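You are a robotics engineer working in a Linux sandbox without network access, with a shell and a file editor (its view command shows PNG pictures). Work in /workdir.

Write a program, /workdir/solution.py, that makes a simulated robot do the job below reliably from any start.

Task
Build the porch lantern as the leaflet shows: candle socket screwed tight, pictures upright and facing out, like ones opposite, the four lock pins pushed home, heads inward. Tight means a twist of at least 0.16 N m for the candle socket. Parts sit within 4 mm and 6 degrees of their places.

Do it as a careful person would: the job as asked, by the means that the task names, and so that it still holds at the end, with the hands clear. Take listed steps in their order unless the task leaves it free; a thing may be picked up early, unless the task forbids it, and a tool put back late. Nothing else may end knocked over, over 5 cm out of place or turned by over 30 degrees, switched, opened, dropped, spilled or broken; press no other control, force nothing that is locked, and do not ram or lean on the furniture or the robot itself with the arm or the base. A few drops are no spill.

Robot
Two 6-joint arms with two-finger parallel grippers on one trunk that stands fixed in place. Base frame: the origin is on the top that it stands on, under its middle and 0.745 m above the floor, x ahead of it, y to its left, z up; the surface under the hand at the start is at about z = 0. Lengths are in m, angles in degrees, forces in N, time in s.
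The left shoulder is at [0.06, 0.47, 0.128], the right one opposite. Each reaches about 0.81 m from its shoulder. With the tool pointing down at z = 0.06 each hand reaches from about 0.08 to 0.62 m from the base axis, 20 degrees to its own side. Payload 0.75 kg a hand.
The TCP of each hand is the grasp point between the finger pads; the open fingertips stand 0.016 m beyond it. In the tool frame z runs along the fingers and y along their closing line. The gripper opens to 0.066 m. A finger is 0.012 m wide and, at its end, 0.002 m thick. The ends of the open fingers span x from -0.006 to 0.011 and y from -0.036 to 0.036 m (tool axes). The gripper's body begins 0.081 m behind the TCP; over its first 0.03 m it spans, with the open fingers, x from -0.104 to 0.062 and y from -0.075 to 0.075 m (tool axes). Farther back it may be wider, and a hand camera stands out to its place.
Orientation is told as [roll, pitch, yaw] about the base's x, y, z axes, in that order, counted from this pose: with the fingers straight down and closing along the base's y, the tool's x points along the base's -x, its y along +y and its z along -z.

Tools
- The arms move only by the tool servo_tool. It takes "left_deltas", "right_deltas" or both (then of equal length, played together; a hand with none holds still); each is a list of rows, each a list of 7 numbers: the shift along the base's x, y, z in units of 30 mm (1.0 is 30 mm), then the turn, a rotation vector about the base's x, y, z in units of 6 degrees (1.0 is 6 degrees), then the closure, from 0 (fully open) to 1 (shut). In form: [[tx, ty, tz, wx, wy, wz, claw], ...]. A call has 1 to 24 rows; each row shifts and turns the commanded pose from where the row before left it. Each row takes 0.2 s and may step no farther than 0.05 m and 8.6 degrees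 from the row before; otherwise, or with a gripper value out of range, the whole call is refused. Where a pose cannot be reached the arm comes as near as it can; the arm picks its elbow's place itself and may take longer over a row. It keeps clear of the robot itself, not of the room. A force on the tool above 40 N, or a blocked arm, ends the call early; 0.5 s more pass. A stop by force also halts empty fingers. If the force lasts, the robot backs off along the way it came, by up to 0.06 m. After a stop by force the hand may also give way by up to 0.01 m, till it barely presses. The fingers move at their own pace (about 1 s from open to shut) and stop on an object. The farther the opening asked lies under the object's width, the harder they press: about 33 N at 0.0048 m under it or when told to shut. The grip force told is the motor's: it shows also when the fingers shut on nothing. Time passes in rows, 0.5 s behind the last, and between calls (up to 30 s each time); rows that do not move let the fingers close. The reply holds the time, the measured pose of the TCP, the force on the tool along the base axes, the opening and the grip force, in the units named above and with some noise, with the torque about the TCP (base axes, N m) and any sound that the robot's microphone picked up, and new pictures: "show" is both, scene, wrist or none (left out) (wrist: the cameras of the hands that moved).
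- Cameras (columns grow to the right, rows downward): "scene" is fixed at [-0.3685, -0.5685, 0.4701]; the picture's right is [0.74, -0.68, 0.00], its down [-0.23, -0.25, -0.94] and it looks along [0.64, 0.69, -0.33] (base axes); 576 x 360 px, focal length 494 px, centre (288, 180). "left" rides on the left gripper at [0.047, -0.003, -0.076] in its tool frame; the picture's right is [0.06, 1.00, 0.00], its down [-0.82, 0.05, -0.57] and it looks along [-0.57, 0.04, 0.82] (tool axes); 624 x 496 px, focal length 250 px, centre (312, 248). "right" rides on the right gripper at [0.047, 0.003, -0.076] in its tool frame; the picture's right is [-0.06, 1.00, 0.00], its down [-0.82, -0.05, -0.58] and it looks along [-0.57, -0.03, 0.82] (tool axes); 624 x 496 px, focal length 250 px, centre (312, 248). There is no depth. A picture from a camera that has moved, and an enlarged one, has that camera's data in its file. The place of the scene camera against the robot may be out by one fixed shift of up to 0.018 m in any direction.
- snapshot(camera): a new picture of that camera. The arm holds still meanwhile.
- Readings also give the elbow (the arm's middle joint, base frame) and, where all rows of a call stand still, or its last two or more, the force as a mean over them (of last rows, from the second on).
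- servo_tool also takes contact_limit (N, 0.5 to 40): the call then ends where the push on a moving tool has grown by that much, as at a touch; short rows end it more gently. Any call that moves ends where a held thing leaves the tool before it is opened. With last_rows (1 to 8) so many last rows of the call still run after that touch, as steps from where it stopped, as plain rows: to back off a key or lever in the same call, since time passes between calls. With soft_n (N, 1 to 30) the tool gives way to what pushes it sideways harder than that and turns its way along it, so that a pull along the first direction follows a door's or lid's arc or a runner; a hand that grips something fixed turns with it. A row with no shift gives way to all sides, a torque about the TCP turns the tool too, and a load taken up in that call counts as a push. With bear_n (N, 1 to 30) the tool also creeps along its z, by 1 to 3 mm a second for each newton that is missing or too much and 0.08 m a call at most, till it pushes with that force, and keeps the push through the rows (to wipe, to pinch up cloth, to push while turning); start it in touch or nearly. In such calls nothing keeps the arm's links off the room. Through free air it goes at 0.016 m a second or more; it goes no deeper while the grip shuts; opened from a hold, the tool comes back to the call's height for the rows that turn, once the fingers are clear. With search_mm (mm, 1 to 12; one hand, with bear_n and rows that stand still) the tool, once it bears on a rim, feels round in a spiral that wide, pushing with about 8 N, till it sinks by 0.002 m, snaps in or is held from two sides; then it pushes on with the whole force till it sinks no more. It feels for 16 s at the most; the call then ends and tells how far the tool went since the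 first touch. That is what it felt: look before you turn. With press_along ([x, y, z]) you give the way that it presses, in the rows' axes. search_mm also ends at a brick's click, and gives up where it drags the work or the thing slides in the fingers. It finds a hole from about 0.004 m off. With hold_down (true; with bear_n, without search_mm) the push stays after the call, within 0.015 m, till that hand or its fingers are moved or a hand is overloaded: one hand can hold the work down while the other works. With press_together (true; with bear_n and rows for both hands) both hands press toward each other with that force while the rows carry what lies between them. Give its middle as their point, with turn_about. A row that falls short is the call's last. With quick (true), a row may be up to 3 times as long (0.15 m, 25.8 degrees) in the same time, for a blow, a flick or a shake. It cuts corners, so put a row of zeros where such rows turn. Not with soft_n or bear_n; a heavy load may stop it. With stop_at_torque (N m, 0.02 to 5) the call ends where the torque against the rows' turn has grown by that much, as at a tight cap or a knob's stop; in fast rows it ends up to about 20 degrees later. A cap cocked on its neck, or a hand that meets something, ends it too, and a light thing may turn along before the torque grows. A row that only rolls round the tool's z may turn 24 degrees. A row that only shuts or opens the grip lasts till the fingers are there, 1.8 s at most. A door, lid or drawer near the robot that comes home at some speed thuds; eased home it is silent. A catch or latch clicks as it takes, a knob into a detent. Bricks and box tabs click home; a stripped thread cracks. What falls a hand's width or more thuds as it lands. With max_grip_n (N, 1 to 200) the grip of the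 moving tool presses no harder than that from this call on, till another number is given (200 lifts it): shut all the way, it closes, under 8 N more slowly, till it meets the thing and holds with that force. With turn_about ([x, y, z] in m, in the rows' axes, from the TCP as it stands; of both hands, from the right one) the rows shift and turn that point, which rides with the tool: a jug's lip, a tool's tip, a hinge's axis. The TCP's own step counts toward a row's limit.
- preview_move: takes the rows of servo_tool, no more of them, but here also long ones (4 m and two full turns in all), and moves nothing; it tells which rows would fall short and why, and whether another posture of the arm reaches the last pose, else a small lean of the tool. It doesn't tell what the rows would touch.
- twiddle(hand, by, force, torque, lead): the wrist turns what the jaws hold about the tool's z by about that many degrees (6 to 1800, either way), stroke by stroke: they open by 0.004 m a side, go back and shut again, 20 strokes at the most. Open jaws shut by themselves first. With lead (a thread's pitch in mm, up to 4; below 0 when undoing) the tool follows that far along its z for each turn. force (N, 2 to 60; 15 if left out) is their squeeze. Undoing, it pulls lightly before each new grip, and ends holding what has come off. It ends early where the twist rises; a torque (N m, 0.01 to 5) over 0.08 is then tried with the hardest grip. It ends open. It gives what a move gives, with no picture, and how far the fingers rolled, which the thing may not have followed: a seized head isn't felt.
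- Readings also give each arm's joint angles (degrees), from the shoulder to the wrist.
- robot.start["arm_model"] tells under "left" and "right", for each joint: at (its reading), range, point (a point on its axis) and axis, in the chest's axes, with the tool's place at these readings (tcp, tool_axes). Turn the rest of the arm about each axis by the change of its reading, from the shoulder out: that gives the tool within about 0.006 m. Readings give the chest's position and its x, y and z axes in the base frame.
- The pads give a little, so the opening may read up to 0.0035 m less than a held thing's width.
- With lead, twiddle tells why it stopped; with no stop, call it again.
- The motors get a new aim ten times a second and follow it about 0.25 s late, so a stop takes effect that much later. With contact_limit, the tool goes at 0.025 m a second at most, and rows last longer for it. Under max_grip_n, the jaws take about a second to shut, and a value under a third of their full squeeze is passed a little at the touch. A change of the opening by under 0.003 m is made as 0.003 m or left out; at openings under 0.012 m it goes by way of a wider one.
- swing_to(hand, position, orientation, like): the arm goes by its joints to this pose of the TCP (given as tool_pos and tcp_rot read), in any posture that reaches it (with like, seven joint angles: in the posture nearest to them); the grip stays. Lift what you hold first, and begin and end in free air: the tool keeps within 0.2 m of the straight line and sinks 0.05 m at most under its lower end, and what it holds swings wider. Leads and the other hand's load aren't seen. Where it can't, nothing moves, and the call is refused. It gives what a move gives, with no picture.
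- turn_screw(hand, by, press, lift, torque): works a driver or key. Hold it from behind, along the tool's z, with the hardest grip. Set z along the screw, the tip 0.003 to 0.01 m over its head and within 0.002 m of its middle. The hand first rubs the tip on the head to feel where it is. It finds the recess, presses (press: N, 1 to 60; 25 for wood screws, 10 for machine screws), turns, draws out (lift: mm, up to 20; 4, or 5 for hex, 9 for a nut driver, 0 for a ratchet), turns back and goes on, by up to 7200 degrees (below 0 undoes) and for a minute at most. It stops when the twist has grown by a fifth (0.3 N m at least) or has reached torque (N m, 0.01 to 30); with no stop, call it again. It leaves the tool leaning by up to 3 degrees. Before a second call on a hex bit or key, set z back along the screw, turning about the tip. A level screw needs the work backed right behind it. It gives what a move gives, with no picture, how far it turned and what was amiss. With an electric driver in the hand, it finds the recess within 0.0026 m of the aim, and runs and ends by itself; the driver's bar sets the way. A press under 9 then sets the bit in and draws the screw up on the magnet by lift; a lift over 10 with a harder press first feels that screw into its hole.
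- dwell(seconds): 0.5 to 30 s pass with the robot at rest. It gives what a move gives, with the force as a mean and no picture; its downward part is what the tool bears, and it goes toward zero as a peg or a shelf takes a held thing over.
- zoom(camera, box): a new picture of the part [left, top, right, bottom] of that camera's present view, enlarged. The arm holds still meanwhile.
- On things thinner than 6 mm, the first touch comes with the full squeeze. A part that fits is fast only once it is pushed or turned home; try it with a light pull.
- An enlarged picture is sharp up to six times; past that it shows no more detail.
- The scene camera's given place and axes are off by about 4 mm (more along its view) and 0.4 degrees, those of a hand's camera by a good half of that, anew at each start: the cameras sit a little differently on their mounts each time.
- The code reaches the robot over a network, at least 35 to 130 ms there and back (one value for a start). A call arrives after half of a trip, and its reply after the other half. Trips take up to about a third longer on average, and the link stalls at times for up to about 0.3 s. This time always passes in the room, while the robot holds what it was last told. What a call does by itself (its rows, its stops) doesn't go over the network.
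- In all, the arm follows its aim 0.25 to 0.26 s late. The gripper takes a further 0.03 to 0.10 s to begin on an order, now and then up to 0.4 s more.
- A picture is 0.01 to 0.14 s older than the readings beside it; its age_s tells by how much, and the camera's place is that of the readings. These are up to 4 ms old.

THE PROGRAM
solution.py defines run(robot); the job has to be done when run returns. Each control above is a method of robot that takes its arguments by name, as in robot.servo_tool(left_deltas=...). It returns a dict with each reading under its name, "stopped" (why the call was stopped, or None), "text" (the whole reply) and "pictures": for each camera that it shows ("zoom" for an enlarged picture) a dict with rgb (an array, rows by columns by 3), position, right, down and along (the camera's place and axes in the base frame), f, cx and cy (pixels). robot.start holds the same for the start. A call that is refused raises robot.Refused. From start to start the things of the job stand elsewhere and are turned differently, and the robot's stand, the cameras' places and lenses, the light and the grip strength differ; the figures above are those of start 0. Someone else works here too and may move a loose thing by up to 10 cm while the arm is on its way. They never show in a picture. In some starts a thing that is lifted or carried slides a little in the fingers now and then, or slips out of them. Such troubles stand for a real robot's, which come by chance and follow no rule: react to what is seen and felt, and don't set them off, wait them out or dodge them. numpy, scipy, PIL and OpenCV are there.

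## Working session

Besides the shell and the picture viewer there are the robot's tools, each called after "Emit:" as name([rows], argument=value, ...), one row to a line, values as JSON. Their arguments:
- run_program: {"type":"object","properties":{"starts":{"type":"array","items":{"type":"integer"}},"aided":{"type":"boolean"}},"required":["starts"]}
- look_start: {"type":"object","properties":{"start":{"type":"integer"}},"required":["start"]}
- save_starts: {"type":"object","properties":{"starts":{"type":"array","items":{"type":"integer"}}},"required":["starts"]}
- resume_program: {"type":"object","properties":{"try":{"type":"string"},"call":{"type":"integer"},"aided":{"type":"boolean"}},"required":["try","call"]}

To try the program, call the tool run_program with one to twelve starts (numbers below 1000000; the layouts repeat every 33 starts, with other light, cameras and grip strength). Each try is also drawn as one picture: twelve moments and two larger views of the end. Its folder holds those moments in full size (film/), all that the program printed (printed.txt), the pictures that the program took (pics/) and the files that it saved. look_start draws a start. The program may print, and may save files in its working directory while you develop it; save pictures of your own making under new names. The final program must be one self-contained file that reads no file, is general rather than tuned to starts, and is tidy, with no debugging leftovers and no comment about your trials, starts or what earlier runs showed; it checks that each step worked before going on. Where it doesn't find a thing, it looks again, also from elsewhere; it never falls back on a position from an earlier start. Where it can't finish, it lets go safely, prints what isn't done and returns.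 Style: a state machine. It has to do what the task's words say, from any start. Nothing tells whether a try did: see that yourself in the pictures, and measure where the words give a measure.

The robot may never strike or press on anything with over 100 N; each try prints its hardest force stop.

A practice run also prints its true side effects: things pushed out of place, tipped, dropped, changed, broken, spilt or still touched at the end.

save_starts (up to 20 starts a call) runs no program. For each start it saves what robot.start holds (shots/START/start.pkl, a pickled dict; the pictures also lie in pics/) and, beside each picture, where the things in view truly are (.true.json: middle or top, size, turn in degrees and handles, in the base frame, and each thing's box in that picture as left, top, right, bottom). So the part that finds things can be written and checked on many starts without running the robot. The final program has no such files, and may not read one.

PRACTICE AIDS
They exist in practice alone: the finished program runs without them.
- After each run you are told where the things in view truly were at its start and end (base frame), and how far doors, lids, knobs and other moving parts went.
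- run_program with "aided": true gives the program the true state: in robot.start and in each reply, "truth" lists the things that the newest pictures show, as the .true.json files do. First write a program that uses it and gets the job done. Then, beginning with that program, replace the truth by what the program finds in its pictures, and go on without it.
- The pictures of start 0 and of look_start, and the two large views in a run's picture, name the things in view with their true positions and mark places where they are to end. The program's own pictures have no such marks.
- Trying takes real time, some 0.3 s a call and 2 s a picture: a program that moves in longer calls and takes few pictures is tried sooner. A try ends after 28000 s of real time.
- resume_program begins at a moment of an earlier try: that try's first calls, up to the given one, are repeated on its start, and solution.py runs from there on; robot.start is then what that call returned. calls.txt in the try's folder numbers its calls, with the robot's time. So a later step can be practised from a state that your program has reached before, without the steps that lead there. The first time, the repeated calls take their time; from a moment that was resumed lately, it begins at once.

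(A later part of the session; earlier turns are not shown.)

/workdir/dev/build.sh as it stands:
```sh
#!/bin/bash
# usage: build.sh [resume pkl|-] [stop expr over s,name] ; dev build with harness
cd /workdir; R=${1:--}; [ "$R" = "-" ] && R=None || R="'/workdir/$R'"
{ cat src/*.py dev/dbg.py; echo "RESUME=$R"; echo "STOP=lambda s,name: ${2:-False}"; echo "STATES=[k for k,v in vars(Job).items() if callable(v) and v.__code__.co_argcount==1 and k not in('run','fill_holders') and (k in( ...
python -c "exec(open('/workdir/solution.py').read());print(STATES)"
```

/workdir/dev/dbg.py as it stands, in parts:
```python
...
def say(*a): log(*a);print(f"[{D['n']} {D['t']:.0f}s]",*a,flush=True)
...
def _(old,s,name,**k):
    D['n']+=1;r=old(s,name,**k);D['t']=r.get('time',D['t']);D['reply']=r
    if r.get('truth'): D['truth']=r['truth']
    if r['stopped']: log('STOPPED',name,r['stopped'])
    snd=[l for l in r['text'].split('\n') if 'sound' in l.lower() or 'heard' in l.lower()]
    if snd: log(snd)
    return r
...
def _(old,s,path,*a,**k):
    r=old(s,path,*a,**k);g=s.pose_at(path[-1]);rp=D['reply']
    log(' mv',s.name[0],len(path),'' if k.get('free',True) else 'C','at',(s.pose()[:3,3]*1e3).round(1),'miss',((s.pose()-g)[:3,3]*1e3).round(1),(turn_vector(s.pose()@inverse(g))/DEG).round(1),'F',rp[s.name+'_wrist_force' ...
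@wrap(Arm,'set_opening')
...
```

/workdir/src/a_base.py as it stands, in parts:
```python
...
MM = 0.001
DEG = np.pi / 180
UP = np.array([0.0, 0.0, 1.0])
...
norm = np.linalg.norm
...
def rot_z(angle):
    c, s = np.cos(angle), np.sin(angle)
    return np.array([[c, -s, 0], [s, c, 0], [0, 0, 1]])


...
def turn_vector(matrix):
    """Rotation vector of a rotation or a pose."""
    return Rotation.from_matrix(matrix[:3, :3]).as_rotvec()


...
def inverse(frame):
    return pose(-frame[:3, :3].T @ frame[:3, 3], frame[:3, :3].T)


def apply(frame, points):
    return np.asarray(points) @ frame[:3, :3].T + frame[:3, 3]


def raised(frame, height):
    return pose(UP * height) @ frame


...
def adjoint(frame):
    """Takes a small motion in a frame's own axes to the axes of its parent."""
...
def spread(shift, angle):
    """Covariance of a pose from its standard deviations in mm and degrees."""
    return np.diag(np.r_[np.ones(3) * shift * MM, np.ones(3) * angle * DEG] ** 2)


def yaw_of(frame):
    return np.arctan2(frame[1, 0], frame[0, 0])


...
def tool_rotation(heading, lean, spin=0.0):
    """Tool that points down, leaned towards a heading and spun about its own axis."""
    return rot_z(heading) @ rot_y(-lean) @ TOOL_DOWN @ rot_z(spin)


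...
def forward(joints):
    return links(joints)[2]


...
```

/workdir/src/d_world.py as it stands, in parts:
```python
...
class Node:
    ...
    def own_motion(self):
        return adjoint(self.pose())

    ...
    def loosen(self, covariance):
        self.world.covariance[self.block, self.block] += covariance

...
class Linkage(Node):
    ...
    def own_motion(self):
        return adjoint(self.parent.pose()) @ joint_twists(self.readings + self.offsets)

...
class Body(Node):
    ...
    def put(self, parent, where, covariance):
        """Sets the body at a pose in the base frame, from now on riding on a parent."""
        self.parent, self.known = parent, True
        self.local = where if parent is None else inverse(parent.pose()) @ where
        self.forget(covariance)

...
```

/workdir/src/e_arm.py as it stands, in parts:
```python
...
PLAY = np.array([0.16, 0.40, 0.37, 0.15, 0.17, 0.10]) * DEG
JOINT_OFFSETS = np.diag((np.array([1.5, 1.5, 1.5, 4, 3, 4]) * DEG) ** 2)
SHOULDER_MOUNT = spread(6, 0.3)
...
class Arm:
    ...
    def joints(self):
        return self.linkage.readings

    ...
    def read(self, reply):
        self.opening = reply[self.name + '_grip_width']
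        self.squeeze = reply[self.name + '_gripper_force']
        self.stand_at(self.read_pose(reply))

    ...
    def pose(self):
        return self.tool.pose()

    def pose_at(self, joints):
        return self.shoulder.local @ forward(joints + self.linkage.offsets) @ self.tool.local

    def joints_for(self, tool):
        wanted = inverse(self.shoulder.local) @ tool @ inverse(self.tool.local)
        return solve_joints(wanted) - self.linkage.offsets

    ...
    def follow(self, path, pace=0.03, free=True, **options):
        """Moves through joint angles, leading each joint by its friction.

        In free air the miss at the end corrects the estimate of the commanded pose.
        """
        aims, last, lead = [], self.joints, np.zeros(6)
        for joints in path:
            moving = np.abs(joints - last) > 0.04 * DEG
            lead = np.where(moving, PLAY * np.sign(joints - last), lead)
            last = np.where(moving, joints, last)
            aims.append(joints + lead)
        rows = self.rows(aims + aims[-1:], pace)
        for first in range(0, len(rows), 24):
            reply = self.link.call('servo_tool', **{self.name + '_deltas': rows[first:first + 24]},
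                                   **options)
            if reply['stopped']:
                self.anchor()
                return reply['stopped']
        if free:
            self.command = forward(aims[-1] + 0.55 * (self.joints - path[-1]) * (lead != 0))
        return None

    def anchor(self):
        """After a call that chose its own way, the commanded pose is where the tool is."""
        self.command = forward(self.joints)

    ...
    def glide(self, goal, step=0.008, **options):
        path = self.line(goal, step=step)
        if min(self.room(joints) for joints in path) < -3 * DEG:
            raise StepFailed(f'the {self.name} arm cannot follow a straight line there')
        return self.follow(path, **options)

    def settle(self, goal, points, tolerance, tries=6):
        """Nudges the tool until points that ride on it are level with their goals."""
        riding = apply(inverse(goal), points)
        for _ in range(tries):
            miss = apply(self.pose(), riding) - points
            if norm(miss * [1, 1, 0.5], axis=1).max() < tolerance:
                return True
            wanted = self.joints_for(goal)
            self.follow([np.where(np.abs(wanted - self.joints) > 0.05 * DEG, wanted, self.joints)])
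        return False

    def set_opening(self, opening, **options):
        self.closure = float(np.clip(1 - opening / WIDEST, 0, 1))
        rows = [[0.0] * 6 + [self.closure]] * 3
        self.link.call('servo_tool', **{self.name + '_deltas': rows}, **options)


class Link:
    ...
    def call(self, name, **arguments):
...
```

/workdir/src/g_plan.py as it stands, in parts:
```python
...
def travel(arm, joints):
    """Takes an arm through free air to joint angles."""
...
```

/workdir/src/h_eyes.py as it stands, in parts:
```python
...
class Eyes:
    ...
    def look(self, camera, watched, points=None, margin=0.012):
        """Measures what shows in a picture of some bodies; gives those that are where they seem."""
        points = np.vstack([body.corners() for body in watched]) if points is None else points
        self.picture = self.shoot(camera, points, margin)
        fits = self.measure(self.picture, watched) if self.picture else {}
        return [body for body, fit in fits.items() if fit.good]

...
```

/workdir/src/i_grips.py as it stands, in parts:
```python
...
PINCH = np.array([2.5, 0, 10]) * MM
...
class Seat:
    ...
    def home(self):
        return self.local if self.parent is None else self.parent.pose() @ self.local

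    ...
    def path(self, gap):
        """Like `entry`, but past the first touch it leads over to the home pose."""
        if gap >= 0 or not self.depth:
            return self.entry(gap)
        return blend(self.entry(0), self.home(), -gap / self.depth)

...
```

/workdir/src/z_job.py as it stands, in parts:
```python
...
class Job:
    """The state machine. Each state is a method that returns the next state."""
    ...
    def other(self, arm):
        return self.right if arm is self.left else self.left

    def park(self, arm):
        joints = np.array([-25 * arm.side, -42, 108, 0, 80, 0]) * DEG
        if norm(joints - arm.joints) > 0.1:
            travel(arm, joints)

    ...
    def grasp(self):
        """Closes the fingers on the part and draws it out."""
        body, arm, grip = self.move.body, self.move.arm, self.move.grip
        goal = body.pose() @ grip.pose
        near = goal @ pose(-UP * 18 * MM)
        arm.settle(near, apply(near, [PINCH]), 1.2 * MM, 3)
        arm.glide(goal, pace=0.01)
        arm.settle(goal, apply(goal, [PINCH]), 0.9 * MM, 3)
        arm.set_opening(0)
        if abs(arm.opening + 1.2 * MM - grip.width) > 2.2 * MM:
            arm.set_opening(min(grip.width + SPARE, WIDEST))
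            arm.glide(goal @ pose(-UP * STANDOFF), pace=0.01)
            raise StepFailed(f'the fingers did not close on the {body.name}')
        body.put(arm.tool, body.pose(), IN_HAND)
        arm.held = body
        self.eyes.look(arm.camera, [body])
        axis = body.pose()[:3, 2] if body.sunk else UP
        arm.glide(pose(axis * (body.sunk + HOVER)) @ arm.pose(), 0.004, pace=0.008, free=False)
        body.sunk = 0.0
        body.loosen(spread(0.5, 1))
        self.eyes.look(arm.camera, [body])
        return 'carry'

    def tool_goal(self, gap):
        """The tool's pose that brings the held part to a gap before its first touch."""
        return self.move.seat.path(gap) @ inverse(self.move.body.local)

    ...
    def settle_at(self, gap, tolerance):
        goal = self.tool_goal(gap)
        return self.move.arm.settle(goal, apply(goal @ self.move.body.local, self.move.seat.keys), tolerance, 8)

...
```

```bash
cd /workdir; cut -c1-260 runs/021_start3/log.txt; cut -c1-100 runs/021_start3/calls.txt | tail -50 | tr '\n' ';'
```

```text
[76 p35 0s] == choose real 188 cpu 1
[76 p35 0s] PLAN 1.1 socket left grip0 lean0 [ 0.  0. 33.] -> [458.  62.  34.] short0
[76 p35 0s] == approach real 189 cpu 1
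[77 p35 170s]  grip l 56.0 -> 56.0 0.0 shift [ 0.7 -0.1 -0.9]
[78 p35 174s]  mv l 12  at [257.4 -14.1  98.1] miss [-7.4  1.3 -4.9] [ 0.7  0.  -0.3] F [1.1, -1.7, 5.0] w 56.0
[79 p35 174s]  mv l 1  at [265.2 -13.3 100.3] miss [ 0.3  2.1 -2.7] [0.6 0.3 0.3] F [-7.2, 16.2, -3.2] w 56.0
[80 p36 174s] o036 left z3.3 socket 389 0.91 s2.6 1.5
[81 p36 176s]  mv l 3  at [265.1 -11.3  58. ] miss [ 0.   3.8 -0. ] [ 0.4 -0.1 -0.2] F [1.1, -4.7, 3.5] w 56.0
[82 p37 176s] o037 left z2.6 socket 382 0.93 s1.7 0.6
[82 p37 176s] == grasp real 201 cpu 2
[83 p37 178s]  mv l 1  at [264.3 -13.6  51.6] miss [-1.   1.3  0.6] [0.3 0.1 0.2] F [-6.4, 13.3, 0.4] w 56.0
[84 p37 179s]  mv l 1  at [265.3 -16.1  51.6] miss [ 0.3 -1.   0.7] [-0.5 -0.1 -0.2] F [-2.0, 4.4, 1.0] w 56.0
[85 p37 180s]  mv l 3  at [264.3 -13.8  31.6] miss [-0.6  1.3 -1.4] [0.4 0.2 0.1] F [-1.6, 3.1, 2.2] w 56.0
[86 p37 182s]  mv l 1  at [265.7 -16.2  33.6] miss [ 0.8 -1.   0.7] [-0.1 -0.   0.1] F [-1.7, 0.7, -1.3] w 56.0
[87 p37 182s]  mv l 1  at [265.7 -15.   31.1] miss [ 0.5  0.  -1.8] [-0.  -0.1  0. ] F [5.8, -12.5, 0.5] w 56.0
[88 p37 184s]  mv l 1  at [265.6 -15.4  34.1] miss [ 0.6 -0.4  1.2] [0.1 0.1 0.1] F [-2.8, 8.5, -2.8] w 56.0
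[89 p37 185s]  grip l 0.0 -> 41.0 28.0 shift [ 0.2 -0.2  0.3]
[90 p38 185s] o038 left z2.2 socket 327 0.95 s0.7 1.0
[91 p38 187s]  mv l 4 C at [265.5 -14.7  41. ] miss [-0.3  1.  -7.6] [ 0.7  0.3 -0. ] F [1.4, -1.6, -7.2] w 41.0
[92 p39 187s] o039 left z2.2 socket 327 0.95 s0.2 0.0
[92 p39 187s] == carry real 217 cpu 3
[93 p39 193s]  mv l 14  at [458.3  64.6  85.8] miss [ 0.7  1.  -2. ] [ 0.8 -0.2  0. ] F [-15.3, 16.6, -2.5] w 41.0
[93 p39 193s] == align real 222 cpu 3
[94 p40 193s] o040 left z2.2 base 38 0.98 s0.7 0.4|socket 331 0.92 s0.1 0.0
[94 p40 193s]  doubt 0.55 miss [[0.4, 2.1, 9.6]] inhand [-0.8 -0.4 -1.5  0.1  0.1 -0.5]
[95 p41 193s] o041 left z2.4 base 32 0.97 s0.2 0.0|socket 372 0.91 s0.1 0.0
[96 p42 193s] o042 scene z6.0 base 126 0.82 s1.5 20.4|socket 81 0.85 s0.7 0.6|post0 71 0.74 s1.0 0.6
[96 p42 193s]  doubt 0.41 miss [[0.5, 2.1, 9.6]] inhand [-0.8 -0.5 -1.5  0.   0.1 -0.6]
[97 p43 193s] o043 scene z6.0 base 237 0.88 s0.9 0.2|socket 81 0.82 s0.5 0.2|post0 38 0.99 s0.5 0.1
[97 p43 193s]  doubt 0.37 miss [[0.6, 2.0, 9.7]] inhand [-0.8 -0.5 -1.4 -0.   0.2 -0.6]
[99 p43 202s]  mv r 31  at [341.3  19.3 102.7] miss [-5.1 -0.1 -5.9] [-1.3 -0.   0.4] F [-0.8, -1.8, 3.9] w 66.1
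[100 p43 203s]  mv r 1  at [348.1  18.9 106.1] miss [ 1.6 -0.5 -2.4] [-0.6  0.  -0.3] F [0.4, -2.0, -2.4] w 66.1
[101 p44 203s] o044 right z3.7 base 173 0.88 s1.2 1.1|socket 231 0.63 s1.4 0.3|socket 238 0.67 s0.2 0.9
[101 p44 203s]  doubt 0.23 miss [[1.2, 1.4, 9.0]] inhand [-0.9 -0.5 -1.5  0.   0.2 -0.6]
[101 p44 203s]  doubt 0.23 miss [[1.2, 1.4, 9.0]] inhand [-0.9 -0.5 -1.5  0.   0.2 -0.6]
[101 p44 203s] == insert real 237 cpu 4
[102 p44 205s]  mv l 2  at [459.1  63.2  78.7] miss [ 1.5  0.6 -2.8] [ 0.4 -0.4  0.2] F [0.9, -3.2, -0.5] w 41.0
[103 p45 205s] o045 left z2.2 base 40 0.98 s0.1 0.0|socket 331 0.90 s0.2 0.0
[103 p45 205s]  doubt 0.26 miss [[1.3, 0.9, 2.2]] inhand [-0.9 -0.5 -1.5  0.   0.2 -0.6]
[104 p46 205s] o046 left z2.4 base 16 0.98 s0.1 0.0|socket 359 0.91 s0.2 0.0
[105 p46 206s]  mv l 1  at [459.1  63.2  78.7] miss [ 1.5  0.6 -0.8] [ 0.5 -0.4  0.2] F [8.4, -9.2, 1.5] w 41.0
[106 p46 207s]  mv l 1  at [457.7  61.7  77.5] miss [ 0.1 -0.9 -1.9] [ 0.1 -0.  -0.3] F [13.8, -14.2, 1.8] w 41.0
[107 p46 208s]  mv l 1  at [457.5  62.8  73.8] miss [-0.1  0.2 -5.6] [0.2 0.2 0.1] F [11.5, -11.4, -3.2] w 41.0
[108 p46 209s]  mv l 1  at [457.   63.2  77.2] miss [-0.7  0.6 -2.2] [ 0.4  0.3 -0. ] F [-0.7, 1.3, -6.8] w 41.0
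[109 p46 210s]  mv l 1  at [457.3  62.9  76.9] miss [-0.3  0.3 -2.5] [0.2 0.2 0.1] F [20.4, -21.2, 1.7] w 41.0
[110 p46 211s]  mv l 1  at [457.8  62.5  81.7] miss [ 0.4 -0.1  2.3] [-0.  -0.  -0.1] F [-2.0, 1.2, -6.2] w 41.0
[111 p46 212s]  mv l 1  at [456.6  63.   78.8] miss [-1.   0.4 -0.6] [ 0.3  0.1 -0.2] F [20.5, -21.0, 1.1] w 41.0
[112 p46 213s]  mv l 1  at [458.   61.   82.1] miss [ 0.4 -1.7  2.9] [-0.3 -0.2  0.1] F [14.6, -16.5, 1.2] w 41.0
[113 p46 215s]  mv l 7 C at [457.6  63.   72.5] miss [-0.   0.4  4.1] [-0.1 -0.3  0.1] F [6.4, -6.9, -1.0] w 41.0
[113 p46 215s]  doubt 0.35 miss [[0.2, 0.3, -3.9]] inhand [-0.8 -0.5 -1.5  0.   0.2 -0.6]
[113 p46 215s] == tighten real 250 cpu 5
[114 p47 215s] o047 left z1.1 base 113 0.87 s2.0 0.6|socket 175 0.84 s0.7 0.1
[115 p48 215s] o048 scene z6.0 base 249 0.88 s2.1 0.3|socket 77 0.87 s1.4 0.3|post0 40 0.99 s0.4 0.1
[115 p48 215s]  doubt 0.17 miss [[0.0, 0.3, -3.9]] inhand [-0.9 -0.5 -1.4  0.1  0.2 -0.7]
[116 p48 249s] STOPPED twiddle the arm has no room for the strokes
[116 p48 249s] time: 249.2 | left_tool_pos: [0.4552, 0.059, 0.0684] | left_tcp_rot: [-2.2, 0.9, 137.9] | left_wrist_force: [6.9, -5.8, -0.6] | left_ft_torque: [0.13, 0.14, 0.06] | left_grip_width: 0.0403 | left_gripper_force: 13.1 | right_tool_pos: [0.3656, -0
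[117 p49 249s] o049 left z1.1 base 124 0.83 s1.6 0.8|socket 166 0.90 s2.0 3.4|pin0 29 0.77 s0.8 0.4|pin1 17 0.70 s0.6 0.2|pin2 24 0.71 s0.7 0.1|pin3 20 0.67 s0.8 0.2
[118 p50 249s] o050 scene z6.0 base 244 0.87 s2.8 0.3|socket 123 0.86 s0.9 0.2|post0 40 1.00 s0.2 0.0
[118 p50 249s] [ 0.1  0.4 37.2] 50.635964216220295
[119 p50 279s] STOPPED twiddle the force on the tool changed by as much as was asked; the commanded pose is now the measured one
[119 p50 279s] time: 279.3 | left_tool_pos: [0.4535, 0.0606, 0.0832] | left_tcp_rot: [-1.1, 1.5, -165.1] | left_wrist_force: [-9.0, 9.3, -5.1] | left_ft_torque: [-0.19, -0.19, 0.03] | left_grip_width: 0.0661 | left_gripper_force: 0.0 | right_tool_pos: [0.3657,
[120 p51 279s] o051 left z1.3 base 198 0.91 s1.7 0.8|socket 223 0.89 s0.2 0.5
[121 p52 279s] o052 scene z6.0 base 258 0.87 s2.2 0.3|socket 96 0.88 s1.5 0.4|post0 40 1.00 s0.2 0.0
[121 p52 279s] [-0.   0.2 37.2] 50.639981365146824
[122 p52 310s] STOPPED twiddle the arm has no room for the strokes
[122 p52 310s] time: 310.2 | left_tool_pos: [0.4547, 0.0597, 0.0796] | left_tcp_rot: [-2.3, 0.6, 137.9] | left_wrist_force: [7.2, -7.6, 1.9] | left_ft_torque: [0.06, 0.24, 0.02] | left_grip_width: 0.0401 | left_gripper_force: 13.5 | right_tool_pos: [0.3657, -0
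[123 p53 310s] o053 left z1.2 base 132 0.81 s1.2 0.5|socket 173 0.94 s0.3 0.4|pin0 32 0.71 s1.0 0.5|pin1 14 0.75 s0.6 0.2|pin3 19 0.70 s0.3 0.1
[124 p54 310s] o054 scene z6.0 base 254 0.87 s2.0 0.2|socket 132 0.85 s0.8 0.2|post0 40 1.00 s0.2 0.0
[124 p54 310s] [ 0.1  0.4 37.1] 50.64470452110426
[124 p54 310s] left off [ 0.91  0.11 -0.29 -1.48  0.12  2.04] sh [-0.2  0.7 -0.2 -0.1  0.1  0. ] cam [ 0.1  0.7 -2.2  0.1  0.   0. ]
[124 p54 310s] right off [ 1.82  0.43 -0.48 -4.63 -1.33  3.43] sh [-0.4  0.9  2.9 -0.3  0.1  0. ] cam [ 2.8 -1.2 -0.7  0.   0.1  0.1]
[124 p54 310s] base [457  62  21] 51; frame [407 533  22] 138; socket [457  62  52] 136; candle [174 -97  37] 1; postholder [455 340  16] 5; panelholder [ 416 -162   13] 73; leaflet [670 101 132] 0; post0 [425 305 106] 4; post1 [490 311 105] 4; post2 [484 376 
[124 p54 310s] END None real 373 cpu 6
75 167.8 s snapshot;76 168.3 s zoom;77 170.3 s servo_tool;78 173.5 s servo_tool;79 174.5 s servo_tool;80 174.6 s zoom;81 176.3 s servo_tool;82 176.4 s zoom;83 177.7 s servo_tool;84 178.7 s servo_tool;85 180.5 s servo_tool;86 181.5 s servo_tool;87 182.5 s servo_tool;88 183.5 s servo_tool;89 185.0 s servo_tool;90 185.1 s zoom;91 187.1 s servo_tool;92 187.1 s zoom;93 192.9 s servo_tool;94 193.0 s zoom;95 193.4 s zoom;96 193.6 s zoom;97 193.9 s zoom;98 199.8 s servo_tool;99 202.0 s servo_tool;100 203.0 s servo_tool;101 203.1 s zoom;102 204.7 s servo_tool;103 204.7 s zoom;104 204.9 s zoom;105 206.0 s servo_tool;106 207.0 s servo_tool;107 208.0 s servo_tool;108 209.0 s servo_tool;109 209.9 s servo_tool;110 210.9 s servo_tool;111 211.9 s servo_tool;112 212.9 s servo_tool;113 215.3 s servo_tool;114 215.4 s zoom;115 215.6 s zoom;116 249.2 s twiddle;117 249.3 s zoom;118 249.7 s zoom;119 279.3 s twiddle;120 279.4 s zoom;121 279.8 s zoom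;122 310.2 s twiddle;123 310.3 s zoom;124 310.7 s zoom;
```

```bash
cd /workdir; python - <<'E'
p='src/e_arm.py';s=open(p).read()
a=s.index('    def settle(self');b=s.index('    def set_opening')
s=s[:a]+'''    def settle(self, goal, points, way, tolerance, tries=6):
        """Nudges the tool until points that ride on it are in line with their goals along a way.

        Every joint that moves stops a little off its aim, so each nudge uses as few as it can.
        """
        riding, weight = apply(inverse(goal), points), np.eye(3) - 0.75 * np.outer(way, way)
        for _ in range(tries + 1):
            places = apply(self.pose(), riding)
            miss = (points - places) @ weight
            if norm(miss, axis=1).max() < tolerance or _ == tries:
                return norm(miss, axis=1).max() < tolerance
            twists = self.linkage.own_motion()
            levers = [weight @ adjoint(pose(-place))[:3] @ twists / np.sqrt(len(points)) for place in places]
            levers = np.vstack([*levers, TURN_LEVER * twists[3:]])
            miss = np.r_[miss.ravel() / np.sqrt(len(points)), TURN_LEVER * turn_vector(goal @ inverse(self.pose()))]
            options = []
            for chosen in map(np.array, itertools.product((0, 1), repeat=6)):
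                step = np.linalg.lstsq(levers * chosen, miss, rcond=1e-3)[0]
                scatter = norm(levers, axis=0) * chosen * (SCATTER + 0.2 * np.abs(step))
                options.append((norm(np.r_[levers @ step - miss, scatter]) + (not chosen.any()), step))
            self.follow([self.joints + min(options, key=lambda option: option[0])[1]])

'''+s[b:]
s=s.replace("for _ in range(tries + 1):","for left in range(tries, -1, -1):").replace("or _ == tries:","or not left:")
s=s.replace("JOINT_OFFSETS =","SCATTER = np.array([0.07, 0.15, 0.13, 0.08, 0.08, 0.07]) * DEG\nTURN_LEVER = 0.05\nJOINT_OFFSETS =",1)
s=s.replace("moving = np.abs(joints - last) > 0.04 * DEG","moving = np.abs(joints - last) > 0.02 * DEG")
open(p,'w').write(s)
p='src/z_job.py';s=open(p).read()
s=s.replace("arm.settle(near, apply(near, [PINCH]), 1.2 * MM, 3)","arm.settle(near, apply(near, [PINCH]), near[:3, 2], 1.2 * MM, 3)")
s=s.replace("arm.settle(goal, apply(goal, [PINCH]), 0.9 * MM, 3)","arm.settle(goal, apply(goal, [PINCH]), 0.7 * goal[:3, 2], 1.1 * MM, 3)")
s=s.replace('''        goal = self.tool_goal(gap)
        return self.move.arm.settle(goal, apply(goal @ self.move.body.local, self.move.seat.keys), tolerance, 8)''','''        goal, seat = self.tool_goal(gap), self.move.seat
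        keys = apply(goal @ self.move.body.local, seat.keys)
        return self.move.arm.settle(goal, keys, seat.home()[:3, :3] @ seat.way, tolerance, 8)''')
open(p,'w').write(s)
p='dev/dbg.py';s=open(p).read()
s=s.replace("    r=old(s,path,*a,**k);g=s.pose_at(path[-1]);rp=D['reply']","    q0=s.joints;r=old(s,path,*a,**k);g=s.pose_at(path[-1]);rp=D['reply']")
s=s.replace("'w',round(s.opening*1e3,1));return r","'Mz',rp[s.name+'_ft_torque'][2],'w',round(s.opening*1e3,1),'dq',((path[-1]-q0)/DEG).round(2).tolist(),'eq',((s.joints-path[-1])/DEG).round(2).tolist());return r")
open(p,'w').write(s)
E
cat > dev/extra.py <<'E'
def tighten(s):
    arm=s.move.arm;sock=s.socket
    def seen(tag):
        sock.loosen(spread([.5,.5,1],[.5,.5,1]));s.base.loosen(spread([1,1,0],[0,0,3]))
        s.eyes.look(arm.camera,[sock,s.base]);s.eyes.look(s.eyes.scene,[sock,s.base]);say(tag,(inverse(s.base.pose())@sock.pose())[:3,3]*1e3,'base yaw %.1f'%(yaw_of(s.base.pose())/DEG),'j6 %.0f'%(arm.joints[5]/DEG))
    s.park(s.other(arm))
    for k in range(6):
        q=arm.joints_for(raised(arm.pose(),-.003));stop=None
        while not stop and q[5]<130*DEG:
            q2=q.copy();q2[5]=min(q[5]+100*DEG,140*DEG)
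            stop=arm.follow([q,q2],pace=.025,free=False,stop_at_torque=.1);q=q2
        seen(f'stroke {k} {stop} {D["reply"][arm.name+"_ft_torque"]}')
        if stop: break
        arm.follow([arm.joints],free=False);sock.put(s.base,sock.pose(),spread(.5,.5));arm.set_opening(.056);arm.held=None
        q=arm.joints.copy();q[5]=-140*DEG;arm.follow([q],pace=.04)
        goal=pose(apply(sock.pose(),(0,0,.033)),rot_z(yaw_of(arm.pose()))@np.diag([1.,-1,-1]))
        arm.settle(goal,apply(goal,[(0,0,.01)]),.7*UP,.7*MM);arm.set_opening(0);sock.put(arm.tool,sock.pose(),spread(.5,.5));arm.held=sock
    q=arm.joints_for(raised(arm.pose(),-.003))
    for k in range(8):
        q=q.copy();q[5]+=1*DEG;arm.follow([q],free=False);say(k,'j6 %.2f lag %.2f'%(arm.joints[5]/DEG,(q-arm.joints)[5]/DEG),D["reply"][arm.name+"_ft_torque"])
        if abs(D["reply"][arm.name+"_ft_torque"][2])>.4: break
    seen('end');arm.follow([arm.joints],free=False);arm.set_opening(.056);arm.glide(raised(arm.pose(),.04))
    return None
Job.tighten=tighten
E
ls runs/021_start3/s*; dev/build.sh runs/021_start3/s0101_insert.pkl
```

```text
runs/021_start3/s0076_approach.pkl
runs/021_start3/s0076_choose.pkl
runs/021_start3/s0082_grasp.pkl
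runs/021_start3/s0092_carry.pkl
runs/021_start3/s0093_align.pkl
runs/021_start3/s0101_insert.pkl
runs/021_start3/s0113_tighten.pkl
runs/021_start3/solution.py
['calibrate', 'survey', 'choose', 'study_posts', 'study_panels', 'approach', 'grasp', 'carry', 'align', 'insert', 'tighten', 'release', 'verify']
```

Emit:
resume_program(try="021_start3", call=101)

```text
start 3: the program ran to its end; ended at 464 s after 133 calls; force stops 0; side effects: none; picture: runs/022_start3/film.png
truly, at the start (base frame, m): lantern base middle [0.454, 0.06, 0.021], turned -40.0 degrees; battery candle middle [0.17, -0.096, 0.037], turned 78.0 degrees; grooved post middle [0.419, 0.368, 0.105], turned -86.0 degrees; lock pin middle [0.253, 0.249, 0.008], turned 77.0 degrees; grooved post middle [0.484, 0.373, 0.105], turned 4.0 degrees; lock pin middle [0.3, 0.126, 0.008], turned -146.0 degrees; grooved post middle [0.424, 0.303, 0.105], turned -86.0 degrees; lock pin middle [0.231, 0.339, 0.008], turned 157.0 degrees; grooved post middle [0.488, 0.308, 0.105], turned 4.0 degrees; maple panel middle [0.354, -0.145, 0.078], turned -108.0 degrees; pine panel middle [0.389, -0.156, 0.078], turned -108.0 degrees; maple panel middle [0.48, -0.185, 0.078], turned -108.0 degrees; pine panel middle [0.431, -0.169, 0.078], turned -108.0 degrees; lantern frame middle [0.407, 0.531, 0.022], turned 137.0 degrees; candle socket middle [0.261, -0.015, 0.015], turned -4.0 degrees; panel holder middle [0.413, -0.164, 0.013], turned -108.0 degrees
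truly, at the end (base frame, m): lantern base middle [0.454, 0.06, 0.021], turned -40.0 degrees; battery candle middle [0.17, -0.096, 0.037], turned 78.0 degrees; grooved post middle [0.419, 0.368, 0.105], turned -86.0 degrees; lock pin middle [0.253, 0.249, 0.008], turned 77.0 degrees; grooved post middle [0.484, 0.373, 0.105], turned 4.0 degrees; lock pin middle [0.3, 0.126, 0.008], turned -146.0 degrees; grooved post middle [0.424, 0.303, 0.105], turned -86.0 degrees; lock pin middle [0.231, 0.339, 0.008], turned 157.0 degrees; grooved post middle [0.488, 0.308, 0.105], turned 4.0 degrees; maple panel middle [0.354, -0.145, 0.078], turned -108.0 degrees; pine panel middle [0.389, -0.156, 0.078], turned -108.0 degrees; maple panel middle [0.48, -0.185, 0.078], turned -108.0 degrees; pine panel middle [0.431, -0.169, 0.078], turned -108.0 degrees; lantern frame middle [0.407, 0.531, 0.022], turned 137.0 degrees; candle socket middle [0.374, 0.085, 0.049], turned 45.0 degrees; leaflet middle [0.683, 0.098, 0.133], turned -90.0 degrees
[123 241s] stroke 0 None [-0.17, 0.0, 0.05] [-5.59 -3.38 42.13] base yaw 50.7 j6 139
[139 270s] stroke 1 None [-0.16, -0.26, 0.04] [-8.19 -3.4  49.31] base yaw 50.6 j6 116
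[156 308s] stroke 2 None [-0.12, -0.14, 0.07] [-1.94 16.36 36.  ] base yaw 50.5 j6 140
[174 349s] stroke 3 None [0.29, 0.15, 0.04] [ 0.14 19.18 28.41] base yaw 50.6 j6 139
[192 392s] stroke 4 None [0.22, 0.21, 0.04] [ 2.54 26.41 29.99] base yaw 50.5 j6 139
[210 434s] stroke 5 None [0.23, 0.17, 0.06] [ 0.52 32.13 34.25] base yaw 50.5 j6 140
[222 452s] 0 j6 0.42 lag 0.30 [0.19, 0.18, 0.05]
[223 453s] 1 j6 1.54 lag 0.18 [0.08, 0.12, 0.03]
[224 454s] 2 j6 2.47 lag 0.25 [-0.17, -0.26, -0.03]
[225 455s] 3 j6 3.53 lag 0.19 [-0.09, 0.08, -0.03]
[226 456s] 4 j6 4.48 lag 0.24 [-0.27, -0.14, -0.05]
[227 456s] 5 j6 5.78 lag -0.07 [-0.16, -0.32, 0.01]
[228 458s] 6 j6 6.75 lag -0.04 [0.06, 0.09, 0.03]
[229 458s] 7 j6 8.05 lag -0.33 [-0.17, -0.12, -0.01]
[231 458s] end [ 1.5  32.01 43.96] base yaw 50.5 j6 8
[234 464s] END None real 411 cpu 6
```

```bash
cd /workdir; cut -c1-290 runs/022_start3/log.txt | head -48
```

```text
[101 p44 0s] == insert real 55 cpu 1
[102 p44 204s]  mv l 2  at [459.2  62.9  79.1] miss [ 1.6  0.3 -2.4] [ 0.4 -0.4  0.2] F [4.6, -5.2, -0.9] Mz -0.04 w 41.0 dq [0.08, -0.46, 1.63, -0.64, -1.43, -0.19] eq [-0.06, 0.45, -0.4, 0.57, 0.01, -0.24]
[103 p45 204s] o045 left z2.2 base 40 0.98 s0.2 0.0|socket 331 0.90 s0.2 0.0
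[103 p45 204s]  doubt 0.26 miss [[1.3, 0.6, 3.1]] inhand [-0.9 -0.5 -1.5  0.   0.2 -0.6]
[104 p46 204s] o046 left z2.4 base 15 0.98 s0.0 0.0|socket 362 0.91 s0.2 0.0
[105 p46 206s]  mv l 1  at [457.1  62.5  80.4] miss [-0.5  0.   0.9] [ 0.4 -0.1 -0.1] F [-3.0, 4.6, -0.1] Mz 0.05 w 41.0 dq [0.0, 0.0, 0.0, -0.34, 0.12, 0.12] eq [-0.16, 0.17, -0.49, 0.37, 0.53, -0.09]
[106 p46 207s]  mv l 1  at [459.5  60.6  80.3] miss [ 2.1 -1.6 -0. ] [-0.4 -0.7 -0. ] F [-0.6, 1.3, 0.7] Mz -0.02 w 41.0 dq [0.0, 0.0, 0.0, 0.0, -0.12, 0.0] eq [-0.04, -0.01, 0.02, 0.24, -0.76, -0.03]
[107 p46 208s]  mv l 1  at [456.7  63.1  80.2] miss [-0.7  0.9 -0.1] [0.3 0.2 0. ] F [-12.4, 13.4, -4.2] Mz -0.06 w 41.0 dq [0.0, 0.0, 0.0, -0.14, 0.74, 0.0] eq [-0.01, 0.04, -0.06, 0.06, 0.38, -0.01]
[108 p46 209s]  mv l 1  at [458.8  61.6  80.8] miss [ 1.3 -0.6  0.6] [-0.2 -0.3 -0. ] F [7.1, -6.7, 2.2] Mz 0.01 w 41.0 dq [0.0, 0.0, 0.0, 0.0, -0.34, 0.0] eq [0.01, 0.06, -0.23, 0.11, -0.19, 0.02]
[109 p46 210s]  mv l 1  at [456.1  62.1  82.1] miss [-1.3 -0.   1.2] [0.1 0.1 0.1] F [-14.3, 15.2, -4.7] Mz 0.0 w 41.0 dq [0.0, 0.0, 0.0, -0.19, 0.38, 0.0] eq [-0.09, -0.06, -0.12, -0.01, 0.38, -0.2]
[110 p46 211s]  mv l 1  at [459.3  61.2  84.2] miss [ 2.  -0.8  2.1] [-0.1 -0.5  0.1] F [8.6, -9.6, 2.5] Mz -0.02 w 41.0 dq [0.0, 0.0, 0.0, 0.23, -0.24, 0.0] eq [-0.0, 0.35, -1.07, 0.28, 0.34, -0.04]
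[111 p46 212s]  mv l 1  at [457.2  61.5  81.6] miss [-0.3 -0.3  1.6] [ 0.  -0.2 -0.2] F [-12.8, 14.0, -2.7] Mz 0.01 w 41.0 dq [0.0, 0.42, 0.0, -0.27, 0.38, 0.09] eq [-0.09, -0.16, -0.01, 0.15, 0.04, 0.09]
[112 p46 213s]  mv l 1  at [457.1  60.7  82.4] miss [-0.1 -0.8  0.8] [ 0.   0.  -0.2] F [-8.6, 9.8, -2.5] Mz -0.02 w 41.0 dq [0.0, 0.0, 0.0, 0.0, 0.0, -0.17] eq [-0.06, 0.26, -0.65, 0.0, 0.39, 0.13]
[113 p46 215s]  mv l 8 C at [456.7  59.4  76.5] miss [-0.9 -3.2  8.1] [-0.7 -0.6 -0.1] F [12.3, -13.6, 10.9] Mz 0.07 w 41.0 dq [0.53, -1.4, 5.32, -1.02, -4.49, 0.27] eq [-0.27, -0.63, -0.35, -0.05, 0.04, -0.16]
[113 p46 215s]  doubt 0.36 miss [[-0.5, -3.6, 0.1]] inhand [-0.8 -0.5 -1.5  0.   0.2 -0.6]
[113 p46 215s] == tighten real 82 cpu 1
[115 p46 223s]  mv r 31  at [ 280.2 -377.2  360.2] miss [ 3.2 -1.3  5.8] [ 0.7 -0.1 -0.9] F [3.5, 2.8, 4.6] Mz -0.04 w 66.1 dq [-48.13, -71.36, 7.03, 97.69, 27.42, -110.48] eq [-1.15, 0.63, -1.35, 0.63, 0.32, 0.02]
[116 p46 224s]  mv r 1  at [ 278.4 -374.6  356.1] miss [1.4 1.3 1.7] [ 0.   0.1 -0.1] F [4.1, 1.4, 5.8] Mz -0.04 w 66.1 dq [1.15, -0.63, 1.35, -0.63, -0.32, -0.02] eq [0.15, 0.51, -0.63, -0.04, 0.22, 0.21]
[118 p46 231s]  mv l 2 C at [454.6  55.8  76.8] miss [-2.3 -3.3  3.3] [-0.2  2.3  0.2] F [-5.3, 5.0, 1.9] Mz 0.01 w 41.0 dq [0.0, 0.0, 0.57, 0.0, -0.57, 100.0] eq [0.23, 2.46, -5.31, -1.79, 4.28, -0.08]
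[120 p46 238s]  mv l 2 C at [457.4  54.9  76.3] miss [ 0.5 -4.3  2.7] [ 2.6  1.2 -0.2] F [-3.8, 3.1, -1.5] Mz -0.01 w 41.0 dq [-0.23, -2.46, 5.31, 1.79, -4.28, 100.08] eq [-0.59, 6.18, -12.36, 0.97, 8.88, -0.23]
[121 p46 241s]  mv l 2 C at [455.9  55.   76.1] miss [-1.  -4.1  2.6] [2.5 0.4 0.1] F [2.4, -3.3, 2.3] Mz 0.05 w 41.0 dq [0.59, -6.18, 12.36, -0.97, -8.88, 39.52] eq [-0.83, 4.29, -8.67, 1.37, 6.49, -0.82]
[122 p47 241s] o047 left z1.3 base 171 0.89 s1.3 1.0|socket 200 0.90 s0.3 0.1|pin3 29 0.77 s1.5 0.8
[123 p48 241s] o048 scene z6.0 base 254 0.88 s1.0 0.5|socket 89 0.88 s0.8 0.2|post0 42 0.99 s0.3 0.0
[123 p48 241s] stroke 0 None [-0.17, 0.0, 0.05] [-5.59 -3.38 42.13] base yaw 50.7 j6 139
[124 p48 243s]  mv l 1 C at [454.5  52.3  78.2] miss [-0.6 -2.   1.9] [ 2.3  0.1 -0.2] F [2.2, -1.7, 2.1] Mz 0.0 w 41.0 dq [0.0, 0.0, 0.0, 0.0, 0.0, 0.0] eq [-0.7, 5.0, -10.03, 1.56, 6.83, -0.05]
[125 p48 244s]  grip l 56.0 -> 56.0 0.1 shift [-0.1  0.3  1.2]
[127 p48 248s]  mv l 1  at [451.3  54.3  66.1] miss [ -2.8   1.7 -13.3] [  -1.5   14.6 -167.1] F [-1.7, 1.5, -4.7] Mz 0.02 w 56.0 dq [0.0, 0.0, 0.0, 0.0, 0.0, -278.95] eq [-0.01, 3.68, -4.63, -0.22, 3.32, 167.69]
[128 p48 252s]  mv l 1  at [452.8  53.9  74.4] miss [-3.2  2.4 -2.5] [ -0.    6.4 -69.7] F [-3.6, 4.1, -0.5] Mz 0.02 w 56.0 dq [0.15, 0.0, -2.19, 0.0, 0.0, 0.27] eq [0.02, 0.03, 0.47, -0.27, 0.81, 69.9]
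[129 p48 255s]  mv l 1  at [453.1  53.9  76.4] miss [-2.6  2.  -0.7] [  0.4   3.  -31.7] F [-5.5, 5.6, -0.6] Mz -0.03 w 56.0 dq [0.07, 0.0, -0.59, 0.0, -0.59, -69.84] eq [-0.06, -0.2, 0.59, 0.04, 0.58, 31.74]
[130 p48 256s]  mv l 1  at [454.   53.9  72. ] miss [-1.5  2.6 -5.2] [  0.7   1.5 -13.9] F [-3.8, 5.8, -4.2] Mz -0.02 w 56.0 dq [0.0, 0.0, -0.21, 0.0, -0.85, -31.84] eq [-0.0, -1.51, 4.05, 0.18, -1.65, 13.9]
[131 p48 257s]  mv l 1  at [455.8  51.6  86.1] miss [0.5 0.2 8.7] [-0.4 -0.1 -6.4] F [-0.6, 0.6, -2.5] Mz -0.02 w 56.0 dq [0.0, 0.0, -1.08, -0.23, 0.0, -14.0] eq [0.01, -0.24, -1.23, 0.13, 0.88, 6.47]
[132 p48 258s]  mv l 1  at [454.   52.2  83.9] miss [-1.5  0.9  6.6] [ 0.3  0.1 -2.9] F [-6.0, 7.4, 0.3] Mz -0.06 w 56.0 dq [0.0, 0.86, 0.0, -0.13, -0.21, -6.47] eq [-0.14, 0.37, -2.02, 0.29, 1.78, 2.87]
[133 p48 259s]  mv l 1  at [456.2  50.8  85.1] miss [ 0.3 -0.7  7.8] [-0.5 -0.6 -1.5] F [-4.2, 6.0, 1.7] Mz -0.05 w 56.0 dq [0.1, 0.65, -0.0, 0.0, -0.67, -2.78] eq [-0.1, -1.0, 0.45, 0.2, -0.28, 1.4]
[134 p48 261s]  grip l 0.0 -> 0.0 16.9 shift [ 1.4 -0.5  0.3]
[136 p48 269s]  mv l 2 C at [453.2  50.1  85.6] miss [-4.4 -0.3  3.2] [-0.7  0.4 24.5] F [-4.4, 4.0, -0.5] Mz 0.02 w 0.0 dq [0.0, -1.9, 4.4, -0.04, -2.49, 99.85] eq [0.27, 0.59, -1.83, -1.82, 1.91, -24.58]
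[137 p48 270s]  mv l 2 C at [453.8  50.4  90.7] miss [-3.8  0.1  8.3] [-1.   0.1 24.3] F [-2.8, 2.9, 1.4] Mz 0.04 w 0.0 dq [-0.27, -0.59, 1.83, 1.82, -1.91, 35.56] eq [0.29, 1.16, -3.97, -1.65, 3.13, -24.32]
[138 p49 270s] o049 left z1.4 base 140 0.87 s1.3 1.2|socket 102 0.06 s0.7 BAD 0.5|socket 29 0.13 s2.0 BAD 9.6
[139 p50 270s] o050 scene z5.7 base 241 0.90 s1.7 0.9|socket 121 0.11 s1.8 BAD 1.5|socket 64 0.35 s5.1 BAD 26.6|post0 60 0.89 s1.0 0.1
[139 p50 270s] stroke 1 None [-0.16, -0.26, 0.04] [-8.19 -3.4  49.31] base yaw 50.6 j6 116
[140 p50 273s]  mv l 1 C at [449.2  49.5  84.5] miss [-3.8  0.4 -6. ] [ 0.5  0.6 24.5] F [3.5, -4.0, -2.4] Mz 0.01 w 0.0 dq [0.0, 0.0, 0.0, 0.0, 0.0, 0.0] eq [0.2, -0.61, 2.43, -1.38, -0.64, -24.71]
[141 p50 275s]  grip l 56.0 -> 56.3 0.1 shift [ 0.3 -0.4 12.2]
[143 p50 280s]  mv l 1  at [446.3  53.2  94. ] miss [-3.   4.1 -2.6] [  0.7   4.1 -82.9] F [-2.8, 3.5, -1.6] Mz -0.01 w 56.3 dq [0.0, 0.0, 0.0, 0.0, 0.0, -230.75] eq [-0.76, -0.11, 0.84, 2.46, 0.92, 82.91]
[144 p50 282s]  mv l 1  at [447.9  56.9  68.3] miss [-2.1  5.5 -8.3] [  1.1   2.5 -36.7] F [17.2, -19.9, 4.8] Mz 0.08 w 56.2 dq [0.16, 1.71, 0.0, 0.0, -1.46, 0.0] eq [-0.4, -5.4, 12.36, 1.71, -6.58, 36.26]
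[145 p50 284s]  mv l 1  at [441.6  63.5  68.7] miss [-7.1 12.3 -7.4] [  3.2   4.9 -36.1] F [13.6, -15.5, 18.3] Mz 0.14 w 56.3 dq [0.0, -0.0, -1.63, -0.94, 0.0, -36.69] eq [-0.19, -2.2, 5.92, 1.37, -0.56, 36.21]
[146 p50 285s]  mv l 1  at [441.3  56.   68.5] miss [-6.9  4.7 -8.1] [  2.3   3.3 -17.6] F [10.8, -13.0, 10.5] Mz -0.08 w 55.8 dq [0.0, 0.0, -1.75, -0.94, -2.32, -36.41] eq [-0.25, 0.43, 0.84, 0.14, 1.49, 17.52]
[147 p50 286s]  mv l 1  at [445.3  54.8  68.7] miss [-4.   2.9 -7.6] [ 1.4  1.8 -7.9] F [-2.5, 3.9, 1.7] Mz 0.0 w 56.3 dq [0.33, -0.0, -1.6, 0.0, -1.01, -17.47] eq [-0.1, 0.27, 0.99, -0.02, 0.43, 7.88]
[148 p50 287s]  mv l 1  at [447.4  52.7  71.8] miss [-2.   0.9 -4.4] [ 0.8  0.9 -3.7] F [-16.0, 17.5, -3.1] Mz -0.05 w 56.2 dq [0.11, 0.0, -1.49, 0.0, -0.1, -7.9] eq [-0.09, 0.41, 0.07, 0.02, 0.42, 3.64]
[149 p50 288s]  mv l 1  at [447.5  52.4  71. ] miss [-2.2  0.9 -4.8] [ 0.8  0.8 -1.5] F [-14.9, 18.6, -2.7] Mz -0.05 w 56.3 dq [0.09, 0.0, -0.8, 0.0, 0.0, -3.65] eq [-0.1, 0.63, -0.27, 0.02, 0.67, 1.48]
```

```bash
cd /workdir; sed -n 116,128p runs/022_start3/calls.txt; python - <<'E'
p='dev/dbg.py';s=open(p).read()
s=s.replace("""    snd=[l for l in r['text'].split('\\n') if 'sound' in l.lower() or 'heard' in l.lower()]""","""    snd=[l for l in r['text'].split('\\n') if l.strip() and not l.startswith(('left_','right_','time','chest','stopped')) and name not in('zoom','snapshot')]""")
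open(p,'w').write(s)
E
cat > dev/extra.py <<'E'
def choose(s):
    arm=s.left;s.park(s.right)
    travel(arm,arm.joints_for(pose((.3,.15,.2),tool_rotation(-1.0,.1))))
    def go(rows,tag):
        a=forward(arm.joints);r0=D['reply']['left_tcp_rot'];r=s.link.call('servo_tool',left_deltas=[[float(x) for x in w] for w in rows]);b=forward(arm.joints)
        say(tag,'rot',turn_vector(b@inverse(a))/DEG,'sh',(b-a)[:3,3]*1e3,r['left_tcp_rot'],(arm.joints/DEG).round(1))
    z=lambda *v:[0,0,0,*(np.array(v)/6),0]
    go([z(0,0,2)]*2,'pre')
    for d in(.04,.04,.06,.06,.14,.16): go([z(0,0,d)]*24,f'z {d} want {24*d:.2f}')
    go([z(1,0,0)]*2,'pre')
    for d in(.04,.04,.06,.06,-.14,-.16): go([z(d,0,0)]*24,f'x {d} want {24*d:.2f}')
    arm.anchor();arm.link.call('swing_to',hand='left',position=D['reply']['left_tool_pos'],orientation=D['reply']['left_tcp_rot'])
    for j6 in(140,-140,140,0):
        q=arm.joints.copy();q[5]=j6*DEG;arm.follow([q],pace=.03,free=False);say(j6,(arm.joints-q)/DEG)
    return None
Job.choose=choose
E
dev/build.sh runs/018_start3/end.pkl
```

```text
116 223.8 s servo_tool
117 229.7 s servo_tool
118 230.7 s servo_tool
119 236.8 s servo_tool
120 237.8 s servo_tool
121 240.8 s servo_tool
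122 240.9 s zoom
123 241.4 s zoom
124 242.7 s servo_tool
125 244.1 s servo_tool
126 245.4 s servo_tool
127 248.4 s servo_tool
128 252.2 s servo_tool
['calibrate', 'survey', 'choose', 'study_posts', 'study_panels', 'approach', 'grasp', 'carry', 'align', 'insert', 'tighten', 'release', 'verify']
```

Emit:
resume_program(try="018_start3", call=76)

```text
start 3: the program ran to its end; ended at 276 s after 24 calls; force stops 0; side effects: none; picture: runs/023_start3/film.png
truly, at the start (base frame, m): lantern base middle [0.454, 0.06, 0.021], turned -40.0 degrees; battery candle middle [0.17, -0.096, 0.037], turned 78.0 degrees; grooved post middle [0.419, 0.368, 0.105], turned -86.0 degrees; lock pin middle [0.253, 0.249, 0.008], turned 77.0 degrees; grooved post middle [0.484, 0.373, 0.105], turned 4.0 degrees; lock pin middle [0.3, 0.126, 0.008], turned -146.0 degrees; grooved post middle [0.424, 0.303, 0.105], turned -86.0 degrees; lock pin middle [0.231, 0.339, 0.008], turned 157.0 degrees; grooved post middle [0.488, 0.308, 0.105], turned 4.0 degrees; maple panel middle [0.354, -0.145, 0.078], turned -108.0 degrees; pine panel middle [0.389, -0.156, 0.078], turned -108.0 degrees; maple panel middle [0.48, -0.185, 0.078], turned -108.0 degrees; pine panel middle [0.431, -0.169, 0.078], turned -108.0 degrees; lantern frame middle [0.407, 0.531, 0.022], turned 137.0 degrees; candle socket middle [0.261, -0.015, 0.015], turned -4.0 degrees; panel holder middle [0.413, -0.164, 0.013], turned -108.0 degrees
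truly, at the end (base frame, m): lantern base middle [0.454, 0.06, 0.021], turned -40.0 degrees; battery candle middle [0.17, -0.096, 0.037], turned 78.0 degrees; grooved post middle [0.419, 0.368, 0.105], turned -86.0 degrees; lock pin middle [0.253, 0.249, 0.008], turned 77.0 degrees; grooved post middle [0.484, 0.373, 0.105], turned 4.0 degrees; lock pin middle [0.3, 0.126, 0.008], turned -146.0 degrees; grooved post middle [0.424, 0.303, 0.105], turned -86.0 degrees; lock pin middle [0.231, 0.339, 0.008], turned 157.0 degrees; grooved post middle [0.488, 0.308, 0.105], turned 4.0 degrees; maple panel middle [0.354, -0.145, 0.078], turned -108.0 degrees; pine panel middle [0.389, -0.156, 0.078], turned -108.0 degrees; maple panel middle [0.48, -0.185, 0.078], turned -108.0 degrees; pine panel middle [0.431, -0.169, 0.078], turned -108.0 degrees; lantern frame middle [0.407, 0.531, 0.022], turned 137.0 degrees; candle socket middle [0.261, -0.015, 0.015], turned -4.0 degrees; post holder middle [0.454, 0.338, 0.016], turned -86.0 degrees
[78 173s] pre rot [-0.05 -0.28  3.72] sh [-0.2 -0.5 -0.5] [1.2, -4.7, -52.9] [-53.9   4.2  90.6   1.3  80.5  -1.2]
[79 178s] z 0.04 want 0.96 rot [ 0.18 -0.24  1.02] sh [-1.5  0.2 -2.2] [1.5, -4.7, -51.9] [-54.3   4.1  91.2   1.7  80.1  -2.7]
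[80 184s] z 0.04 want 0.96 rot [-0.08 -0.06  0.8 ] sh [0.1 0.1 0.5] [1.5, -4.8, -51.1] [-54.3   4.   91.2   1.8  80.1  -3.5]
[81 189s] z 0.06 want 1.44 rot [-0.01 -0.14  1.51] sh [-0.5  0.2  0.3] [1.6, -4.9, -49.6] [-54.5   3.9  91.3   2.   80.1  -5.2]
[82 194s] z 0.06 want 1.44 rot [-0.2   0.23  1.17] sh [-0.4 -0.1  0.3] [1.3, -4.9, -48.4] [-54.4   3.9  91.2   1.8  80.2  -6.3]
[83 200s] z 0.14 want 3.36 rot [ 0.21 -0.08  3.22] sh [-0.5  0.2  0.5] [1.5, -4.8, -45.2] [-54.7   3.9  91.    2.3  80.5  -9.8]
[84 205s] z 0.16 want 3.84 rot [-0.07 -0.07  4.1 ] sh [-0.3  0.3  0.4] [1.5, -4.9, -41.1] [-54.9   3.9  91.    2.7  80.7 -14.2]
[85 206s] pre rot [ 1.77 -0.09 -0.09] sh [0.1 0.6 1.8] [2.9, -3.8, -41.3] [-55.4   4.7  89.6   3.8  82.7 -14.6]
[86 212s] x 0.04 want 0.96 rot [ 0.92 -0.01  0.04] sh [-0.4  0.4 -0. ] [3.6, -3.2, -41.3] [-55.7   5.1  89.1   4.3  83.6 -14.9]
[87 217s] x 0.04 want 0.96 rot [ 1.   -0.08 -0.06] sh [0.6 0.1 0.1] [4.4, -2.6, -41.4] [-55.9   5.7  88.4   4.9  84.6 -15. ]
[88 222s] x 0.06 want 1.44 rot [ 1.42 -0.05  0.04] sh [ 0.  -0.8 -0.4] [5.5, -1.7, -41.4] [-56.4   6.6  87.3   5.8  85.9 -15.5]
[89 228s] x 0.06 want 1.44 rot [ 1.5  -0.12  0.03] sh [-0.8  0.8  0. ] [6.7, -0.8, -41.4] [-56.9   7.2  86.6   6.7  87.3 -15.9]
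[90 233s] x -0.14 want -3.36 rot [-2.71  0.25  0.04] sh [ 1.3 -3.6 -3.8] [4.5, -2.4, -41.3] [-56.2   6.5  88.1   5.   84.3 -15.4]
[91 239s] x -0.16 want -3.84 rot [-3.7   0.32 -0.08] sh [ 1.1 -0.6 -0.8] [1.5, -4.6, -41.2] [-54.9   4.8  90.4   2.6  80.7 -14.1]
[94 247s] 140 [-0.    0.55  0.21 -0.05  0.11  0.02]
[96 258s] -140 [-0.03  0.28  0.4   0.   -0.03 -0.15]
[98 268s] 140 [ 0.1   0.46  0.52  0.05 -0.29  0.01]
[100 276s] 0 [-0.02  0.23  0.43 -0.04  0.01  0.17]
[100 276s] END None real 98 cpu 1
```

```bash
cd /workdir; cat > dev/extra.py <<'E'
def choose(s):
    arm=s.left;s.park(s.right)
    for place in ((.457,.062,.10),(.44,.08,.10)):
        travel(arm,arm.joints_for(pose(place,tool_rotation(-.8,0))));say('joints',arm.joints/DEG)
        q0=arm.joints.copy()
        for j6,o in((100,{}),(-100,{}),(0,{}),(100,dict(stop_at_torque=.1)),(-100,dict(stop_at_torque=.1)),(0,dict(stop_at_torque=.1))):
            q=q0.copy();q[5]=j6*DEG;t=D['t'];arm.follow([q],pace=.03,free=False,**o);say(j6,o,(arm.joints-q)/DEG,'%.1f'%(D['t']-t))
        arm.anchor();arm.link.call('swing_to',hand='left',position=D['reply']['left_tool_pos'],orientation=D['reply']['left_tcp_rot'])
    return None
Job.choose=choose
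E
dev/build.sh runs/018_start3/end.pkl
```

```text
['calibrate', 'survey', 'choose', 'study_posts', 'study_panels', 'approach', 'grasp', 'carry', 'align', 'insert', 'tighten', 'release', 'verify']
```

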